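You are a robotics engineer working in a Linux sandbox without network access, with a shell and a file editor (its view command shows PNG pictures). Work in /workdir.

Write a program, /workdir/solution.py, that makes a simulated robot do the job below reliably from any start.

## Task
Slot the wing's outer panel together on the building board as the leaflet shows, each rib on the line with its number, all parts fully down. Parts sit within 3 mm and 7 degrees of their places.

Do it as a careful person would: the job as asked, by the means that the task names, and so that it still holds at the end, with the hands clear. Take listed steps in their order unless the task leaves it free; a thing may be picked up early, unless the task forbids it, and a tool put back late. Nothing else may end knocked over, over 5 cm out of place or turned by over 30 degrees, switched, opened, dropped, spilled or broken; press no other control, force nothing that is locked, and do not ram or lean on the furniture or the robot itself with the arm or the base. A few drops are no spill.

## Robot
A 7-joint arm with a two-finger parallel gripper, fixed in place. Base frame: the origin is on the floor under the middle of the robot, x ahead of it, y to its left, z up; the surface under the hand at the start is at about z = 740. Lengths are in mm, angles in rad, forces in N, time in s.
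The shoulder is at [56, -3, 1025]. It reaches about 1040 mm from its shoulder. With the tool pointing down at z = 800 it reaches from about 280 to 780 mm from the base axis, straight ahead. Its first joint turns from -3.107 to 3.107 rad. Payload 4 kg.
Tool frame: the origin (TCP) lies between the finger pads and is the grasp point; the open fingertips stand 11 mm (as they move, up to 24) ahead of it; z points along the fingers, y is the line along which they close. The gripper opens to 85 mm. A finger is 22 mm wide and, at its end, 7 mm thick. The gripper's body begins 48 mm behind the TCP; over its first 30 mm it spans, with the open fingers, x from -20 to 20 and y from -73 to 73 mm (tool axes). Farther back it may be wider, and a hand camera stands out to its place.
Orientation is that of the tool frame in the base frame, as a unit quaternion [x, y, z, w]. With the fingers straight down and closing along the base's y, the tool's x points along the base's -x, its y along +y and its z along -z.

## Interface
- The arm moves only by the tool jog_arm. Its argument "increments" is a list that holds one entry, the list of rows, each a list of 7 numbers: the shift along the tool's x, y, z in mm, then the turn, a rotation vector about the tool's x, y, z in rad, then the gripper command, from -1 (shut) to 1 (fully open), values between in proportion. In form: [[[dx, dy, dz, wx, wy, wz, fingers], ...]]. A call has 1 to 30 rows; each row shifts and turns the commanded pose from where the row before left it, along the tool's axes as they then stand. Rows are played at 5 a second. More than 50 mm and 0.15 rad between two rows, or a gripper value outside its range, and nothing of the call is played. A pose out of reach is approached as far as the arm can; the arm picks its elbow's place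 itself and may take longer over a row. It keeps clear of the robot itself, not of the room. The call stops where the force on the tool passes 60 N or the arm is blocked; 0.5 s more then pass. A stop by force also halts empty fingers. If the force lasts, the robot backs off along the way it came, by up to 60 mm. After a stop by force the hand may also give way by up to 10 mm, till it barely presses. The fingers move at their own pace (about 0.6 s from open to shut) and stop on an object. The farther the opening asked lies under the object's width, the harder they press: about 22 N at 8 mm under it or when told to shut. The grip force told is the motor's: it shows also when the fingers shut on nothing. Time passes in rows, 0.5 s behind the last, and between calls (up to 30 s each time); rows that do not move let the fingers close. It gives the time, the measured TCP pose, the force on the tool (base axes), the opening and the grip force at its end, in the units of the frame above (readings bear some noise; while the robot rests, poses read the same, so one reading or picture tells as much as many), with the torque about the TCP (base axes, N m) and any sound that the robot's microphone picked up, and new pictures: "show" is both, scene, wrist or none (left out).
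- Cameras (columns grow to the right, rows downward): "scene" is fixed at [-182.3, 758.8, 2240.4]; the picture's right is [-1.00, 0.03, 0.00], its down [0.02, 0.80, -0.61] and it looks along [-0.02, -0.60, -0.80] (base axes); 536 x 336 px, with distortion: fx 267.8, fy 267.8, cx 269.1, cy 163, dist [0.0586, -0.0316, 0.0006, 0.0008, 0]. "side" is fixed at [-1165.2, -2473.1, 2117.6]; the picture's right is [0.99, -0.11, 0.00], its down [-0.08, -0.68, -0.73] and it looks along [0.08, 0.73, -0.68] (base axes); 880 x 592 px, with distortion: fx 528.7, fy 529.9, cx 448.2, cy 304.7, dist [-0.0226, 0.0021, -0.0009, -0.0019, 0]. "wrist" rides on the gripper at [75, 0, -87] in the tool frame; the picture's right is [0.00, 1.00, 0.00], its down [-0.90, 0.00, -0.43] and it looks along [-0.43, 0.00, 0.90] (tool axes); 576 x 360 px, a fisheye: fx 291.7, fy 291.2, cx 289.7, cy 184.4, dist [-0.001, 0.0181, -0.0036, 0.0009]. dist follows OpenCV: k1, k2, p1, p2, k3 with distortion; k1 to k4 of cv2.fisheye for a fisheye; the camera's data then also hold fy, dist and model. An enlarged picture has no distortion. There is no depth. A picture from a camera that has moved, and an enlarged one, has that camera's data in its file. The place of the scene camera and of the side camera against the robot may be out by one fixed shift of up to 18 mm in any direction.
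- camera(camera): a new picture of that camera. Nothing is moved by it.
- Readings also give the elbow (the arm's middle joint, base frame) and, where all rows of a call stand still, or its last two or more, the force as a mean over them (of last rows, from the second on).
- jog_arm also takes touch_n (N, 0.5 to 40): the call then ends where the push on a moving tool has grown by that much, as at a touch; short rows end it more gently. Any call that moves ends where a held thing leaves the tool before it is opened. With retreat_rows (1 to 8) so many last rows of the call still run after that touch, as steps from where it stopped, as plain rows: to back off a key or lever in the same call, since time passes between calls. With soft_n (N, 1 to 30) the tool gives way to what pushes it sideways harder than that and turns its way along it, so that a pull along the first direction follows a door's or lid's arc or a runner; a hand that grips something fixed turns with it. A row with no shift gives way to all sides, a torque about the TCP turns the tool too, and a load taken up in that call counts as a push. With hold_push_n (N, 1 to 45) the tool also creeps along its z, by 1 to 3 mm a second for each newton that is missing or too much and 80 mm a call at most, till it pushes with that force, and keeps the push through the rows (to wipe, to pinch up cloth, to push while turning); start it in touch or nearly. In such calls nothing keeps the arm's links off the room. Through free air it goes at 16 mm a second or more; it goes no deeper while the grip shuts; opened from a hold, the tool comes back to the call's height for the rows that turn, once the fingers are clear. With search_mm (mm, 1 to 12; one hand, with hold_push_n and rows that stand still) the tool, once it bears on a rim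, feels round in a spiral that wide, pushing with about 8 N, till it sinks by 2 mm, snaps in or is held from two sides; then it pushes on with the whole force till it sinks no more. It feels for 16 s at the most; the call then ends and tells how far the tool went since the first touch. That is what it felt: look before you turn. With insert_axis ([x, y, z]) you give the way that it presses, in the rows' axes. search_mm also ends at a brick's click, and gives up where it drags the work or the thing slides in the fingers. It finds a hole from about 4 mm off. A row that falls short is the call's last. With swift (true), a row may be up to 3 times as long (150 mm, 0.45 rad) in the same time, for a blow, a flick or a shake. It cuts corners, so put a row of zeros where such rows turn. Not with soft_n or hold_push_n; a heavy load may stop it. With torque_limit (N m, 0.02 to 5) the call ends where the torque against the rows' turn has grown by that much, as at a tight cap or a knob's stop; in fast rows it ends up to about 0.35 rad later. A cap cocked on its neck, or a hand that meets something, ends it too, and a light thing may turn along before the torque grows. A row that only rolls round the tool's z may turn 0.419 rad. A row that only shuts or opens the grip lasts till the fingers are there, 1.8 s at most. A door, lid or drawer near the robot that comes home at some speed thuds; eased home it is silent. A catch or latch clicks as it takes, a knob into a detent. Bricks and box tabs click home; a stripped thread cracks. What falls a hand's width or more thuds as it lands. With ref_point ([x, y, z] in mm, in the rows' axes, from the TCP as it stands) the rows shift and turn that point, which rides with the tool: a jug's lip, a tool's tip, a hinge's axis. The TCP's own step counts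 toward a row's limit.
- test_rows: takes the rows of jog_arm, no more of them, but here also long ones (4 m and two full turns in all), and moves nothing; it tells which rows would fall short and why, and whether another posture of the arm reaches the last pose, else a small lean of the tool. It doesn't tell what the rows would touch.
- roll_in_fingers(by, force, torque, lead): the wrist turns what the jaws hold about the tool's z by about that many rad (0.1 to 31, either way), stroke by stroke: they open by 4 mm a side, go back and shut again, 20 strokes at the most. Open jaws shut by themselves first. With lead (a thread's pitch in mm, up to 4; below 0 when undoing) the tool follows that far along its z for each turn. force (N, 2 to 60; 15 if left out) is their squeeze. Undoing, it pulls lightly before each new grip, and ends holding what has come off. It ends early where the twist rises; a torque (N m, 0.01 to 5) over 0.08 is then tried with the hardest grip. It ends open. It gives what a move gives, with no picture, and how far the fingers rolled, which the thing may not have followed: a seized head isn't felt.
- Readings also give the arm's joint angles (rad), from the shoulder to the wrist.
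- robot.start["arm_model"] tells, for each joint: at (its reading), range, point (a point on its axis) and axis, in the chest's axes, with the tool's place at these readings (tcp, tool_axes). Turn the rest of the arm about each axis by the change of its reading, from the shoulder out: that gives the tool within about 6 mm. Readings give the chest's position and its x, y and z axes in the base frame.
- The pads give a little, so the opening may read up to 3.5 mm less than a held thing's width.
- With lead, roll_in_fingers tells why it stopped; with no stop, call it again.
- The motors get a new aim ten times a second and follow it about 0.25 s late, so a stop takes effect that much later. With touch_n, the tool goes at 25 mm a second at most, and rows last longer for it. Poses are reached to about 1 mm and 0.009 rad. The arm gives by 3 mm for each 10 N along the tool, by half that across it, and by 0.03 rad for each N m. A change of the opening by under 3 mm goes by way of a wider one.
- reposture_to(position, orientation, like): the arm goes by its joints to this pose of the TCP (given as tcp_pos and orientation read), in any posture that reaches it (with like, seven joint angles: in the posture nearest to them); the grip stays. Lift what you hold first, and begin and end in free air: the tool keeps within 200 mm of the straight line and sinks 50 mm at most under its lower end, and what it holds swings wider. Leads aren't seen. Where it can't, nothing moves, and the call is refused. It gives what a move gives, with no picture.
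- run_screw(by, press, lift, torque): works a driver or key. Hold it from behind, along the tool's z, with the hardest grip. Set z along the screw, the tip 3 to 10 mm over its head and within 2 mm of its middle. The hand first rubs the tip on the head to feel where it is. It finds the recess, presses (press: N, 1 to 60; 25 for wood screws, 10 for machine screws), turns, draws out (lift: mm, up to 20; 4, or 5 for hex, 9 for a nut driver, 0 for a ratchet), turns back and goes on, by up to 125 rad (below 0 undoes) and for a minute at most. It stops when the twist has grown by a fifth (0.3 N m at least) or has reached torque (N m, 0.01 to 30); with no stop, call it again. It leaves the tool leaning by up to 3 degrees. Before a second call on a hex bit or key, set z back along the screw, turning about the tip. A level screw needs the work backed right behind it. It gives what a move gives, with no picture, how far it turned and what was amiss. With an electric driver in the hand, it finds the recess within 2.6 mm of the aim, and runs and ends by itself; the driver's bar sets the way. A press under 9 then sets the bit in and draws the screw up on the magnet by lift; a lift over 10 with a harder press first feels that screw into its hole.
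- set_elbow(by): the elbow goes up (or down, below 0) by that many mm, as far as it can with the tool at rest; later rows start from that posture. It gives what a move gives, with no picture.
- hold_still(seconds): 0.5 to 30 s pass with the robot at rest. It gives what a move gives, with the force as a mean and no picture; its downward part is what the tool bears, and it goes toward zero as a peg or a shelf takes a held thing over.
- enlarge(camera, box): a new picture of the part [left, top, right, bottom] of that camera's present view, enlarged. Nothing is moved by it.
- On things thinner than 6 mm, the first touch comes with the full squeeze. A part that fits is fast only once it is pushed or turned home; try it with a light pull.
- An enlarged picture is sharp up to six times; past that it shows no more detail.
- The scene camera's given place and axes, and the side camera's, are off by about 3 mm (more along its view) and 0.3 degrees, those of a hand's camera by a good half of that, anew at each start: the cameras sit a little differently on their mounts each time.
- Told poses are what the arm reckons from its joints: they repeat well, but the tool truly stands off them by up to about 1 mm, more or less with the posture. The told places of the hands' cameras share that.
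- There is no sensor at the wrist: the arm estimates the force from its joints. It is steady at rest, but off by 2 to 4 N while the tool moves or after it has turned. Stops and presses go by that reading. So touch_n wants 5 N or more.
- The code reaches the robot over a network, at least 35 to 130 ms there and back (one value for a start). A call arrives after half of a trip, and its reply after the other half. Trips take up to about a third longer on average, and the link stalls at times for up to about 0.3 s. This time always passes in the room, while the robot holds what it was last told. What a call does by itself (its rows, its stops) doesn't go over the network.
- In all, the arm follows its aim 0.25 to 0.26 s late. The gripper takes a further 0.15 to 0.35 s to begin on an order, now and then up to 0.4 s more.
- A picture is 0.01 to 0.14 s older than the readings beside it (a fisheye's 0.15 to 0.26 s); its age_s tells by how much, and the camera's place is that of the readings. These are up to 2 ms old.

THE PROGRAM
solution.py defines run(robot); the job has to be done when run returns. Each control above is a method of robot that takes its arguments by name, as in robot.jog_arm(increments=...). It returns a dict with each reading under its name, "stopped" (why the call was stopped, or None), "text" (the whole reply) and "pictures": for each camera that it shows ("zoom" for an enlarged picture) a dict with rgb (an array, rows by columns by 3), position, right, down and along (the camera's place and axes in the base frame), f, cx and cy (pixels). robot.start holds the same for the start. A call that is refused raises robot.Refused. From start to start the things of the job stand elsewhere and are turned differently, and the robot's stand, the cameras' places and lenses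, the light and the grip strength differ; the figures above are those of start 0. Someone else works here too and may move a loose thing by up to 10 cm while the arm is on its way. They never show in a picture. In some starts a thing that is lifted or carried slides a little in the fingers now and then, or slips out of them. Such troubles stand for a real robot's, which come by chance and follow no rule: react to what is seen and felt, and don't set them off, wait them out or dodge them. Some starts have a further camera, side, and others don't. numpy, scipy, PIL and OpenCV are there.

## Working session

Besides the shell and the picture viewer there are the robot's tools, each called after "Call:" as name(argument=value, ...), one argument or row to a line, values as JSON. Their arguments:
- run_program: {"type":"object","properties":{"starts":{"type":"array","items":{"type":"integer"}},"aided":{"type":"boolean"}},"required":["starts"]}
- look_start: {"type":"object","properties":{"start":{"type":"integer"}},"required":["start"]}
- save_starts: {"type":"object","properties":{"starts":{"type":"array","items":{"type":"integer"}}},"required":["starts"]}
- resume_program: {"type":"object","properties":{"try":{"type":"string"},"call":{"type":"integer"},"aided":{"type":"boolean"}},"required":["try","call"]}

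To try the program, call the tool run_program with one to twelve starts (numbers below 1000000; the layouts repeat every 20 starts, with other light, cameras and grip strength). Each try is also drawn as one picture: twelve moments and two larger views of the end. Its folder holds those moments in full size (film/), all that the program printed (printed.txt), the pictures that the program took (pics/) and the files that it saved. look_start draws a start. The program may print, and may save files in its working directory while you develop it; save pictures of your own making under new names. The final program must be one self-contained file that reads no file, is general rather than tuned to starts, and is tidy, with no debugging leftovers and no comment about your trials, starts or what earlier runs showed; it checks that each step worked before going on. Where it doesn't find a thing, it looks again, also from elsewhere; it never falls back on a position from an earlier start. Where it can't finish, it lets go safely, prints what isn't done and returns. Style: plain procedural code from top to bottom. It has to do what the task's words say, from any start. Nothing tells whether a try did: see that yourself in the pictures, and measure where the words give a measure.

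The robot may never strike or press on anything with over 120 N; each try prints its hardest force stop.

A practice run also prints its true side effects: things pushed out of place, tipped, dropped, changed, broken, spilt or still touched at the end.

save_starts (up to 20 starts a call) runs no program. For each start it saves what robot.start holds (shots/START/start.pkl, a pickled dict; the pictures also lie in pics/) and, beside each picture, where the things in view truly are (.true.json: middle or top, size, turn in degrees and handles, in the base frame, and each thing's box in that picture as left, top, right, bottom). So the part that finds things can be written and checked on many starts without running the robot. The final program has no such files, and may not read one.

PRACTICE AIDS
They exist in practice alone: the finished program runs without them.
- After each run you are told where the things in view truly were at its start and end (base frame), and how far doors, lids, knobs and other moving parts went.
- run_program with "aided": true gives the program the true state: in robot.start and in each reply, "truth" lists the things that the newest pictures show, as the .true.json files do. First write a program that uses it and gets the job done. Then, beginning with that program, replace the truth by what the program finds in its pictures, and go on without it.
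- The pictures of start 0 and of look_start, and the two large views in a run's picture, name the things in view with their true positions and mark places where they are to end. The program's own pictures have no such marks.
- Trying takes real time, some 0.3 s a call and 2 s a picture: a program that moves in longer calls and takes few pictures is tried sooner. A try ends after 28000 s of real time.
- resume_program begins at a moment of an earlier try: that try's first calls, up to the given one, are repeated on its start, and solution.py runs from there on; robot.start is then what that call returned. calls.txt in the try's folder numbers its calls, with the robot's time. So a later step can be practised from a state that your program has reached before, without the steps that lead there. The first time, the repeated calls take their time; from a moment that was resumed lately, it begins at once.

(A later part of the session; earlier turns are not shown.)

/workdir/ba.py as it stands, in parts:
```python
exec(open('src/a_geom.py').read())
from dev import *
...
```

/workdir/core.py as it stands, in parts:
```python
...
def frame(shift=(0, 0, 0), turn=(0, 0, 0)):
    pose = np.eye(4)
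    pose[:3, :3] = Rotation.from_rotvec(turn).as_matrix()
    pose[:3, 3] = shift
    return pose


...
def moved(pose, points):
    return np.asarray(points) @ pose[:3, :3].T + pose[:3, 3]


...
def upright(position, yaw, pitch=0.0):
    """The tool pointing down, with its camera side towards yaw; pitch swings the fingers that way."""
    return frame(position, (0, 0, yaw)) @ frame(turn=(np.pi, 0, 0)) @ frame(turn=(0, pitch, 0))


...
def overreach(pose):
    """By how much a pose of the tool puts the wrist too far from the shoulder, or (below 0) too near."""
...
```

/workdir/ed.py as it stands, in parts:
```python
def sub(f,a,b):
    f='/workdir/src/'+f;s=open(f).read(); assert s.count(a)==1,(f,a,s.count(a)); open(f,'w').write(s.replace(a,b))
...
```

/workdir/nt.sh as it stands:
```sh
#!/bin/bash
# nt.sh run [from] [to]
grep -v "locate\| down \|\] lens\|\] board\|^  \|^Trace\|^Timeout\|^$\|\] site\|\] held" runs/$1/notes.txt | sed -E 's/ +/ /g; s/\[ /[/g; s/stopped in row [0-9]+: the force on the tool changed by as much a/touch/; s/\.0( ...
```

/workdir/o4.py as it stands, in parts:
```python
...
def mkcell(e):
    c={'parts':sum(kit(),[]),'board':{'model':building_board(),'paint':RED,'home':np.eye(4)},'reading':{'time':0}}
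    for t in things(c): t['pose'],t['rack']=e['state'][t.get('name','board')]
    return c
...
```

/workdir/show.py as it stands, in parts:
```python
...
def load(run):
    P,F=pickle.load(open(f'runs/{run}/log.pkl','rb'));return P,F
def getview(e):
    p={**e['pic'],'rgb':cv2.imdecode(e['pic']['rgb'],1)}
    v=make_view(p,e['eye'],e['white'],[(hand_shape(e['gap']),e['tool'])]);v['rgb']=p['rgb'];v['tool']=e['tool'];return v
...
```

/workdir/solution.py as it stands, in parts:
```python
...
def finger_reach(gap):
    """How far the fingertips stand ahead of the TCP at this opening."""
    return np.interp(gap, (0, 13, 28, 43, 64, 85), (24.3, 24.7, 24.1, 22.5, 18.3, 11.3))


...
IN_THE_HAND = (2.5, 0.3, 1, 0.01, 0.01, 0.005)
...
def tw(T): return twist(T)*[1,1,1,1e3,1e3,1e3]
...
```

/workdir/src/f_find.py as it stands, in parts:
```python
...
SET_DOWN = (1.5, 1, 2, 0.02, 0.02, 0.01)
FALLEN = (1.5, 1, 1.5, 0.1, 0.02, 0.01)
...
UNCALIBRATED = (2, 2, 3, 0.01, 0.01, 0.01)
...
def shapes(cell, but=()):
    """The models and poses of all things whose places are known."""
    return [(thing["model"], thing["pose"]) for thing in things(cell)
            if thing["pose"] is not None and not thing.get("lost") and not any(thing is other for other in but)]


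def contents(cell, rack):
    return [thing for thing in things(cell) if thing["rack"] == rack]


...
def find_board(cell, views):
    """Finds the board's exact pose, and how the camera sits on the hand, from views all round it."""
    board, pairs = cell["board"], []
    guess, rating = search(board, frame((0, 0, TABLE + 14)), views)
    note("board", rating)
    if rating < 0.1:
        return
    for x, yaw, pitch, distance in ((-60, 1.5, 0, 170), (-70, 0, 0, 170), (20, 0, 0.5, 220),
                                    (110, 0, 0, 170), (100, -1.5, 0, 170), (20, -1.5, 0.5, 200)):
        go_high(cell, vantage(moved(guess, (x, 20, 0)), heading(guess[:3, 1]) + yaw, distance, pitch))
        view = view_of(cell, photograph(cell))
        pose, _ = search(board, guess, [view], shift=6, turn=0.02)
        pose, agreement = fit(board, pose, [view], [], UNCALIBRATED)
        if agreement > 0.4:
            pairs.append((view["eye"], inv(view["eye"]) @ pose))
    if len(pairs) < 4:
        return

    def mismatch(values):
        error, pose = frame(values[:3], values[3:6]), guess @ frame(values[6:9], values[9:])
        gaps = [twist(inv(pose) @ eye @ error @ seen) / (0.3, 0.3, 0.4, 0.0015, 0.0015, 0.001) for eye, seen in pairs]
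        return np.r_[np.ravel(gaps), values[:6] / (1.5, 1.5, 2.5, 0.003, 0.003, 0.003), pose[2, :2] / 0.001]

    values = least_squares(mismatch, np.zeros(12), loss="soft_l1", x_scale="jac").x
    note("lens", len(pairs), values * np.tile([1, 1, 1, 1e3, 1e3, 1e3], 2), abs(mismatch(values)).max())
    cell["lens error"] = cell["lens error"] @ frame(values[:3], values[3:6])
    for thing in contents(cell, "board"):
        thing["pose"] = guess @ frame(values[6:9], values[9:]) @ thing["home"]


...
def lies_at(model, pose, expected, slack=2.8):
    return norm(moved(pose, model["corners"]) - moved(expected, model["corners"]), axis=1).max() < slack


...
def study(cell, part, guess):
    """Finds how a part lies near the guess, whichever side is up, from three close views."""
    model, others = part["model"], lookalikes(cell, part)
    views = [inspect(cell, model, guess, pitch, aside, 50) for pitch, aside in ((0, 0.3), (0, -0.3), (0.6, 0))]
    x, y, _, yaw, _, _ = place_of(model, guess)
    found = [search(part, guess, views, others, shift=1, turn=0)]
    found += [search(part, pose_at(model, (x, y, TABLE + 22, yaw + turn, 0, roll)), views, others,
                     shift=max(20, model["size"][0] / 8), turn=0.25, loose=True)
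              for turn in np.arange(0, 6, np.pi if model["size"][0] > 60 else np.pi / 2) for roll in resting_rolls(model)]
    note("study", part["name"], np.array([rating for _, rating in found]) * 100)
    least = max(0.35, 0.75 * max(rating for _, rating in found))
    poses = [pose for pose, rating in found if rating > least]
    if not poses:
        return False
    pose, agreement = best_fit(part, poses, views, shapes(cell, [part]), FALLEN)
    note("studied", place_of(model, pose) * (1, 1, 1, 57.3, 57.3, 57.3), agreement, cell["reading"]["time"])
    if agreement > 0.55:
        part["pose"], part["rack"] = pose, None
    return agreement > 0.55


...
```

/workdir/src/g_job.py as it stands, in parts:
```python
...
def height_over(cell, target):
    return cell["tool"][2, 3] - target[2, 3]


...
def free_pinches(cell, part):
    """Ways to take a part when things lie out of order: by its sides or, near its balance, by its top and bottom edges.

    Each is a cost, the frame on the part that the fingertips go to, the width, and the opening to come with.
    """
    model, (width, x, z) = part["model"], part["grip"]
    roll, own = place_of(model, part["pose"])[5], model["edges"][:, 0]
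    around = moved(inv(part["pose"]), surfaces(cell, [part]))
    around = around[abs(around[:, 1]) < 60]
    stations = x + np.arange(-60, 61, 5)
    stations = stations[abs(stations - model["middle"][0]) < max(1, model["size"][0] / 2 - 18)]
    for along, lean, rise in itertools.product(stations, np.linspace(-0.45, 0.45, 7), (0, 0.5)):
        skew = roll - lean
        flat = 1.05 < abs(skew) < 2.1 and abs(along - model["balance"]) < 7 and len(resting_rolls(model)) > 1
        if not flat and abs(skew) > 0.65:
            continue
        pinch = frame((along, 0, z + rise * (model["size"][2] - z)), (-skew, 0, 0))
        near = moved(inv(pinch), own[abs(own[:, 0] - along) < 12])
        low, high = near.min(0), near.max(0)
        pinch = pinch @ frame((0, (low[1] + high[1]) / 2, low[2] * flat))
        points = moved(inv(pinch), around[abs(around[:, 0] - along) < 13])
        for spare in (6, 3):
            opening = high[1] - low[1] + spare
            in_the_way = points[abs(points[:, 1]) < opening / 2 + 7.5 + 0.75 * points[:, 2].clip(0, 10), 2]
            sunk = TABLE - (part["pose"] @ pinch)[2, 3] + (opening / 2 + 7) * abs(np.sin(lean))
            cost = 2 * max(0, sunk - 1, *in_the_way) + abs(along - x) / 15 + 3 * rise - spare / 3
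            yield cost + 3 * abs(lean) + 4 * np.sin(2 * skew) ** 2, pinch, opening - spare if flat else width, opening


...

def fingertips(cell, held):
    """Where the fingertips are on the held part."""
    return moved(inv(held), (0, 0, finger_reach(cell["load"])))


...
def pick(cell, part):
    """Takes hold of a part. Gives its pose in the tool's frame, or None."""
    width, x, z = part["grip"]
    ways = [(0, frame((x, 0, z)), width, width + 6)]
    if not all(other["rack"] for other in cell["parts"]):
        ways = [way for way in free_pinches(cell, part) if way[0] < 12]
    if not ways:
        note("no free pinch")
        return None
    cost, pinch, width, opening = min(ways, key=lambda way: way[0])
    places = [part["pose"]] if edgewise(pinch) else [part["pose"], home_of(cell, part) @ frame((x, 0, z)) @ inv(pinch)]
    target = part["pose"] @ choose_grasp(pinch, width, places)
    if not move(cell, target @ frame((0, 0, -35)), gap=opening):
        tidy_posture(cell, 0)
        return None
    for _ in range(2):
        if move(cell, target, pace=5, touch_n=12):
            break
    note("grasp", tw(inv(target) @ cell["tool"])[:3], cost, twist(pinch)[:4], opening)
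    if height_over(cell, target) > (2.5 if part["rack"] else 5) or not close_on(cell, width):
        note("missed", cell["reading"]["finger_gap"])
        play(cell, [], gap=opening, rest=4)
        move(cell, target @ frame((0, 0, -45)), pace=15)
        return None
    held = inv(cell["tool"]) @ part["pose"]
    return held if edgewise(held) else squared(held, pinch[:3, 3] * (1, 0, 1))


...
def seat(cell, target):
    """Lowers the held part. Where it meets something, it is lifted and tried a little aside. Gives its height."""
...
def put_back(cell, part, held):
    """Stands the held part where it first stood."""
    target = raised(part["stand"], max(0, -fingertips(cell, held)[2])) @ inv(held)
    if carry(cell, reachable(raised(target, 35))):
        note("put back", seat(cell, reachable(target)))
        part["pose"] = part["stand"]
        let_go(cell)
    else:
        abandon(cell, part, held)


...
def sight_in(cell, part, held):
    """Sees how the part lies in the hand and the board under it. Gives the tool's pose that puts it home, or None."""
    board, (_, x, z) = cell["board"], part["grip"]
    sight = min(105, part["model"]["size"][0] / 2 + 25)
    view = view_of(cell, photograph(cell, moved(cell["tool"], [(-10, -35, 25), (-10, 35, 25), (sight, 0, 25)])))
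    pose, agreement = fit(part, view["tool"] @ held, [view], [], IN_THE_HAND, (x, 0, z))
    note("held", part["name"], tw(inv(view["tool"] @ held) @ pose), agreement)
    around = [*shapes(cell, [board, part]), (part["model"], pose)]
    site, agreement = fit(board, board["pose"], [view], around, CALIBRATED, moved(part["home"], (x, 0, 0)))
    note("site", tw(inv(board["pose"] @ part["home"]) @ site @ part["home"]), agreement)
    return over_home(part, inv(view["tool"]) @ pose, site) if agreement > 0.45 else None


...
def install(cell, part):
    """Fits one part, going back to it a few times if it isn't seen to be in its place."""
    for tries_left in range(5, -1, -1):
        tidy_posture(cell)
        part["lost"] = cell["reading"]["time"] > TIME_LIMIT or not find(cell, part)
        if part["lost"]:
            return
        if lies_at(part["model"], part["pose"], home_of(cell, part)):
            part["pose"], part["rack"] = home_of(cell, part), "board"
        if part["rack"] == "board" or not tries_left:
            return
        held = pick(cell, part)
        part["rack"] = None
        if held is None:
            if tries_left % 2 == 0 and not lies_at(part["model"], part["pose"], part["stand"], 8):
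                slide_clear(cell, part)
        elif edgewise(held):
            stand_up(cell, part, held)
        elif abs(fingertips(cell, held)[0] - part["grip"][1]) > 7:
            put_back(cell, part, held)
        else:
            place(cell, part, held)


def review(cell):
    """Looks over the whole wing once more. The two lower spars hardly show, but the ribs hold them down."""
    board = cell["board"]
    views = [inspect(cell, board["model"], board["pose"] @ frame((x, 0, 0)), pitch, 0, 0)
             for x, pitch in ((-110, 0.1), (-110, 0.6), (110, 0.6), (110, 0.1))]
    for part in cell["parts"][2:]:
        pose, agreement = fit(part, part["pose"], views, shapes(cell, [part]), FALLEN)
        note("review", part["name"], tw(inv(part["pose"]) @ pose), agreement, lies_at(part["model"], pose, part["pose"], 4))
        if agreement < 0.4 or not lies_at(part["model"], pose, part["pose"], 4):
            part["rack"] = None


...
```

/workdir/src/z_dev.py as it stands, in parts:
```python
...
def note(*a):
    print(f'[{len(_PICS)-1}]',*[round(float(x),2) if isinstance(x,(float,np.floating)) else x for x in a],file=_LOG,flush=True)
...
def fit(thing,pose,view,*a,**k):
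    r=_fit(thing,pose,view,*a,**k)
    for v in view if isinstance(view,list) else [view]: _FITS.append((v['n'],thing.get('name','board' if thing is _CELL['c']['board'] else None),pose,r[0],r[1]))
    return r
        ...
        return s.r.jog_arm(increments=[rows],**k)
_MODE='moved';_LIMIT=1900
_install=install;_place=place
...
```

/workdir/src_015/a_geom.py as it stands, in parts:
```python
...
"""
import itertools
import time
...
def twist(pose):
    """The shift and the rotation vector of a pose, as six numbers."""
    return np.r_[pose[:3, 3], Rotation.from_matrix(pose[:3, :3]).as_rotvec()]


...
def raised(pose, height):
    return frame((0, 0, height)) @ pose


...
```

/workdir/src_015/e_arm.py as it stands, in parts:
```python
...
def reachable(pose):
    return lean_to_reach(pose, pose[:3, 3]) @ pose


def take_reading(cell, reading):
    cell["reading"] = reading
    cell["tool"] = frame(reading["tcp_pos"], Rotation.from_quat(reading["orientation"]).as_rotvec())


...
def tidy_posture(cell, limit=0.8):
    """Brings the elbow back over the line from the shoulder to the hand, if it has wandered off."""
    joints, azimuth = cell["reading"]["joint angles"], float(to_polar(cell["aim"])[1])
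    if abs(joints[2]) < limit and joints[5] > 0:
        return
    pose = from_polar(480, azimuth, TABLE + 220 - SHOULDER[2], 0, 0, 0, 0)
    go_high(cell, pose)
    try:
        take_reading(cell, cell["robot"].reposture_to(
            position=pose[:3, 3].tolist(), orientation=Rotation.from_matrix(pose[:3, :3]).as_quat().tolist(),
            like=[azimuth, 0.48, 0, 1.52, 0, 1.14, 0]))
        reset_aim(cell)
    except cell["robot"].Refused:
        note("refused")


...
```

View /workdir/pics/a.png

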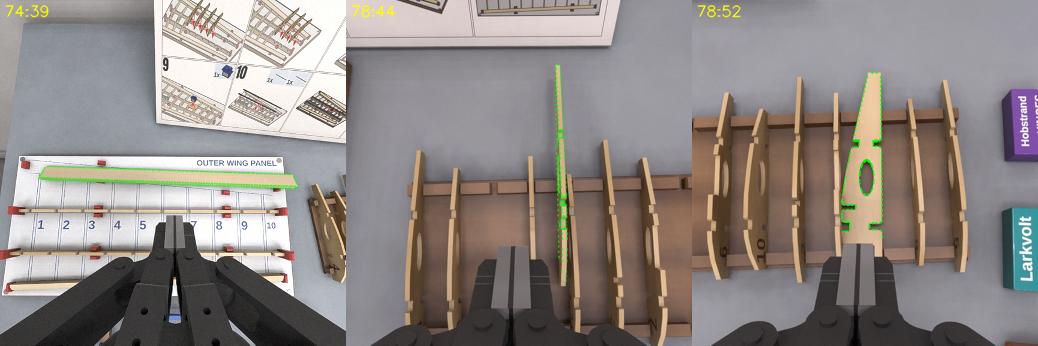

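```bash
cd /workdir && python3 - <<'F'
from ed import *
sub('g_job.py','''        points = moved(inv(pinch), around[abs(around[:, 0] - along) < 13])
''','''        points = moved(inv(pinch), around[abs(around[:, 0] - along) < 13])
        strain = min(abs(overreach(part["pose"] @ pinch @ hover)) for hover in hovers)
''')
sub('g_job.py','''    for along, lean, rise in itertools''','''    hovers = [upright((0, 0, 0), 0, pitch) @ frame((0, 0, -55)) for pitch in np.linspace(-0.3, 0.3, 5)]
    for along, lean, rise in itertools''')
sub('g_job.py','''            yield cost + 3 * abs(lean) + 4 * np.sin(2 * skew) ** 2, pinch, opening - spare if flat else width, opening
''','''            cost += 3 * abs(lean) + 4 * np.sin(2 * skew) ** 2 + strain
            yield cost, pinch, opening - spare if flat else width, opening
''')
sub('g_job.py','views, shapes(cell, [part]), FALLEN)\n        note("review"','views, shapes(cell, [part]), SET_DOWN)\n        note("review"')
sub('f_find.py','''        pose, agreement = fit(board, pose, [view], [], UNCALIBRATED)
''','''        built = [(part["model"], pose @ part["home"]) for part in contents(cell, "board")[1:]]
        pose, agreement = fit(board, pose, [view], built, UNCALIBRATED)
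''')
sub('z_dev.py',"_MODE='moved';_LIMIT=1900","_MODE='job';_LIMIT=2900")
F
./build.sh; cat > o7.py <<'F'
from o4 import *
import glob
for d in sys.argv[1:]:
    P,F=load(d);c=mkcell(P[-1]);V=[getview(e) for e in P[-4:]];o=[];bad=[]
    for part in c['parts'][2:]:
        m=part['model'];p,q=fit(part,part['pose'],V,shapes(c,[part]),SET_DOWN)
        o.append((round(norm(moved(p,m['corners'])-moved(part['pose'],m['corners']),axis=1).max(),1),round(q,2),part['name']))
        e=part['pose']@frame((0,8,0));p,q=fit(part,e,V,shapes(c,[part]),SET_DOWN)
        if q>.4 and lies_at(m,p,e,4): bad.append((part['name'],round(q,2)))
    print(d,*max(o),'|',*min(o,key=lambda x:x[1]),'| missed',bad)
F
python3 o7.py 024_start78 024_start81 015_start35 015_start9 017_start60 017_start73
```

```text
024_start78 1.8 0.75 rib 9 | 1.1 0.65 rib 10 | missed [('rib 2', 0.41), ('rib 6', 0.42), ('rib 10', 0.46), ('top spar', 0.45)]
024_start81 3.6 0.72 rib 10 | 1.5 0.49 servo | missed [('rib 8', 0.41), ('top spar', 0.48), ('thin spar cap', 0.42)]
015_start35 2.4 0.81 thin spar cap | 0.7 0.7 servo | missed [('leading edge', 0.42), ('rib 2', 0.42), ('rib 10', 0.44), ('servo tray', 0.41), ('top spar', 0.53), ('thin spar cap', 0.46)]
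015_start9 2.7 0.71 rib 10 | 1.8 0.51 servo | missed [('rib 10', 0.44), ('top spar', 0.51), ('thin spar cap', 0.42)]
017_start60 2.5 0.78 rib 1 | 1.2 0.72 servo | missed [('leading edge', 0.43), ('rib 10', 0.46), ('servo tray', 0.43), ('thin spar cap', 0.59)]
017_start73 1.5 0.83 thin spar cap | 1.5 0.53 servo | missed [('rib 2', 0.43), ('rib 7', 0.41), ('rib 10', 0.43), ('servo tray', 0.42), ('top spar', 0.58), ('thin spar cap', 0.43)]
```

```bash
cd /workdir && sed -i 's/if agreement < 0.4 or not lies_at/if agreement < 0.45 or not lies_at/' src/g_job.py && python3 mkres.py 024_start74 39 "install(cell,K['trailing edge'])"
```

```text
call 138
```

Call:
resume_program(
  try="024_start74",
  call=138,
  aided=true,
)

```text
start 74: the program ran to its end; ended at 349 s after 55 calls; force stops 0; side effects: none; picture: runs/025_start74/film.png
truly, at the start (base frame, mm): main spar middle [265.0, 361.0, 761.0], turned -46.0 degrees; thin spar cap middle [281.0, 377.0, 754.0], turned -46.0 degrees; leading edge middle [298.0, 393.0, 758.0], turned -46.0 degrees; rear spar middle [315.0, 409.0, 758.0], turned -46.0 degrees; trailing edge middle [335.0, 429.0, 757.0], turned -46.0 degrees; top spar middle [355.0, 447.0, 755.0], turned -46.0 degrees; wing rib middle [597.0, 381.0, 761.0], turned -38.0 degrees; wing rib middle [617.0, 361.0, 761.0], turned -38.0 degrees; wing rib middle [644.0, 349.0, 761.0], turned -38.0 degrees; wing rib middle [662.0, 328.0, 761.0], turned -38.0 degrees; wing rib middle [682.0, 307.0, 761.0], turned -38.0 degrees; wing rib middle [709.0, 296.0, 761.0], turned -38.0 degrees; wing rib middle [728.0, 275.0, 761.0], turned -38.0 degrees; wing rib middle [753.0, 263.0, 761.0], turned -38.0 degrees; wing rib middle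 [771.0, 239.0, 761.0], turned -38.0 degrees; wing rib middle [796.0, 226.0, 761.0], turned -38.0 degrees
truly, at the end (base frame, mm): main spar middle [378.0, 554.0, 764.0], turned -45.0 degrees; thin spar cap middle [281.0, 377.0, 754.0], turned -46.0 degrees; leading edge middle [349.0, 524.0, 761.0], turned -43.0 degrees; rear spar middle [422.0, 598.0, 761.0], turned -45.0 degrees; trailing edge middle [462.0, 637.0, 760.0], turned -50.0 degrees; top spar middle [355.0, 448.0, 755.0], turned -46.0 degrees; wing rib middle [597.0, 381.0, 761.0], turned -38.0 degrees; wing rib middle [617.0, 361.0, 761.0], turned -38.0 degrees; wing rib middle [644.0, 349.0, 761.0], turned -38.0 degrees; wing rib middle [662.0, 328.0, 761.0], turned -38.0 degrees; wing rib middle [682.0, 307.0, 761.0], turned -38.0 degrees; wing rib middle [709.0, 296.0, 761.0], turned -38.0 degrees; wing rib middle [728.0, 275.0, 761.0], turned -38.0 degrees; wing rib middle [753.0, 263.0, 761.0], turned -38.0 degrees; wing rib middle [771.0, 239.0, 761.0], turned -38.0 degrees; wing rib middle [796.0, 226.0, 761.0], turned -38.0 degrees
['main spar', 'rear spar', 'leading edge', 'trailing edge']
```

```bash
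cd /workdir; ./nt.sh 025_start74 | cut -c1-140 | head -30
```

```text
[1] check trailing edge [-0. 0.2 -0. -0.5 1.6 1.9] 0 0.13 259.9
[4] study trailing edge [0. 39. 13.2]
[4] studied [491.2 603. 769.1 -47.3 -3.2 10.4] 0.51 268.4
[4] TROUBLE trailing edge not there 268.4 [347.3, 479.9, 916.5] 0.0
[4] TRUTH [('trailing edge', [479, 617, 767], -47, 10)]
[5] hunt trailing edge [485.1 610. 768.7 135.1 -5.2 20.4] 0.68
[8] study trailing edge [45.7 86. 76.7]
[8] studied [479.8 617.6 766.8 -46.9 -0.9 -9.3] 0.95 284.0
[8] grasp [-0.1 0.6 0.4] -0.18 [0. 0.8 -0.8 0.3] 27.95
[8] missed 13.5
[10] check trailing edge [-3.6 6.7 4.2 10.8 -6.2 2. ] 0.63 0.65 309.0
[13] study trailing edge [45.1 88.7 92.4]
[13] studied [484. 621.7 764.1 -46.7 -1.5 -1.1] 0.96 317.8
[13] grasp [0.1 0.2 0.4] -1.11 [0. 0.4 -0.9 0.2] 28.24
[14] seated trailing edge -0.72
[16] check trailing edge [-0.4 -0.2 0.1 -4.9 -3. 1.7] 0.95 0.84 348.4
[16] cpu 15.86
```

```bash
cd /workdir && python3 - <<'F'
from ed import *
sub('g_job.py','''        pinch = frame((along, 0, z + rise * (model["size"][2] - z)), (-skew, 0, 0))
''','''        level = z + rise * (model["size"][2] - z)
        pinch = frame((along, 0, level), (-skew, 0, 0))
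''')
sub('g_job.py','low[2] * flat))','low[2] if flat else min(0, low[2] + level)))')
sub('g_job.py','''    width, x, z = part["grip"]
    home = raised(board_pose @ part["home"], max(0, -z - part["home"][2, 3]))  # the fingertips may touch first
''','''    width, x, _ = part["grip"]
    lift = max(0, -moved(part["home"], fingertips(part, held))[2])  # the fingertips may touch the board first
    home = raised(board_pose @ part["home"], lift)
''')
sub('g_job.py','''def fingertips(cell, held):
    """Where the fingertips are on the held part."""
    return moved(inv(held), (0, 0, finger_reach(cell["load"])))''','''def fingertips(part, held):
    """Where the fingertips are on a part that is held by its sides."""
    return moved(inv(held), (0, 0, finger_reach(part["grip"][0])))''')
sub('g_job.py','max(0, -fingertips(cell, held)[2])','max(0, -fingertips(part, held)[2])')
sub('g_job.py','abs(fingertips(cell, held)[0]','abs(fingertips(part, held)[0]')
sub('g_job.py','''        note("put back", seat(cell, reachable(target)))
''','''        seat(cell, reachable(target))
        note("put back", height_over(cell, target))
''')
sub('g_job.py','''    cost, pinch, width, opening = min(ways''','''    _, pinch, width, opening = min(ways''')
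sub('g_job.py','[:3], cost, twist(pinch)','[:3], min(w[0] for w in ways), twist(pinch)')
sub('g_job.py','''    pose, agreement = fit(part, view["tool"] @ held, [view], [], IN_THE_HAND, (x, 0, z))
    note("held", part["name"], tw(inv(view["tool"] @ held) @ pose), agreement)''','''    pose, _ = fit(part, view["tool"] @ held, [view], [], IN_THE_HAND, (x, 0, z))
    note("held", part["name"], tw(inv(view["tool"] @ held) @ pose), _)''')
sub('e_arm.py','''    try:
        take_reading(cell, cell["robot"].reposture_to(''','''    with contextlib.suppress(cell["robot"].Refused):
        take_reading(cell, cell["robot"].reposture_to(''')
sub('e_arm.py','''    except cell["robot"].Refused:
        note("refused")
''','')
sub('a_geom.py','import itertools','import contextlib\nimport itertools')
F
cat > final.sh <<'F'
#!/bin/bash
cd /workdir; cat src/[a-y]_*.py | grep -v '^ *\(note\|trouble\|snap\)(' > solution.py; python3 -c "import solution"; python3 -m pyflakes solution.py 2>&1 | head; wc solution.py; awk 'length>124' solution.py | wc -l
F
chmod +x final.sh; ./final.sh; ./build.sh; grep -h "seated" runs/0{15,17,24}*/notes.txt | awk '$NF>1.8' | grep -v "rear spar" | tr '\n' ';'; ./nt.sh 024_start78 129 132; grep -A30 "see brace" runs/024_start78/notes.txt | grep "held\|site" | sed -E 's/ +/ /g' | head -4;  grep -A60 "see brace" runs/017_start60/notes.txt | grep "held\|site\|check" | sed -E 's/ +/ /g' | head -5
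```

```text
python3.13: No module named pyflakes
 1277  8298 62486 solution.py
0
[46] seated rib 5 3.32;[47] seated rib 5 2.39;[46] seated rib 7 14.31;[47] seated rib 7 15.13;[64] seated rib 9 2.48;[65] seated rib 9 4.29;[28] seated rib 1 3.09;[29] seated rib 1 2.22;[97] seated brace 6.86;[98] seated brace 5.15;[178] seated rib 9 2.16;[179] seated rib 9 2.37;[130] seated brace 4.03;[131] seated brace 3.4;[129] see brace [0.4 -0.1 0. 2. -0.1 -0.6] 1.04 0.96 936.4
[129] grasp [-0.3 0.1 0.2] 0 [-20. 0. 7. 0.] 9
[130] seated brace 4.03
[131] seated brace 3.4
[132] check brace [-0.4 -0.2 0.1 3.1 0.1 5.7] 0.93 0.99 1010.8
[132] FOOL servo tray 44.3
[130] held brace [-0.4 0.2 -0.4 7.4 1.5 -2.4] 0.85
[130] site [-0.1 -0.1 -0.1 -0.1 0.2 -0.5] 0.81
[131] held brace [-0.4 0.2 -0.4 7.9 1.5 -2.2] 0.95
[131] site [-0.2 -0. -0.1 0.1 0.1 -0.8] 0.84
[97] held brace [-1. 0. 0.1 -0.8 0.2 -0.6] 0.67
[97] site [-0.1 -0.1 -0. -0.3 -0.1 -0.8] 0.88
[98] held brace [-0.9 -0. 0.1 -2.6 0.2 -0.9] 0.69
[98] site [-0. 0. -0. 0.2 -0.2 -0.2] 0.92
[99] check brace [ 0.4 1.1 0.5 0.1 -0.2 -0.3] 0.84 0.99 860.6
```

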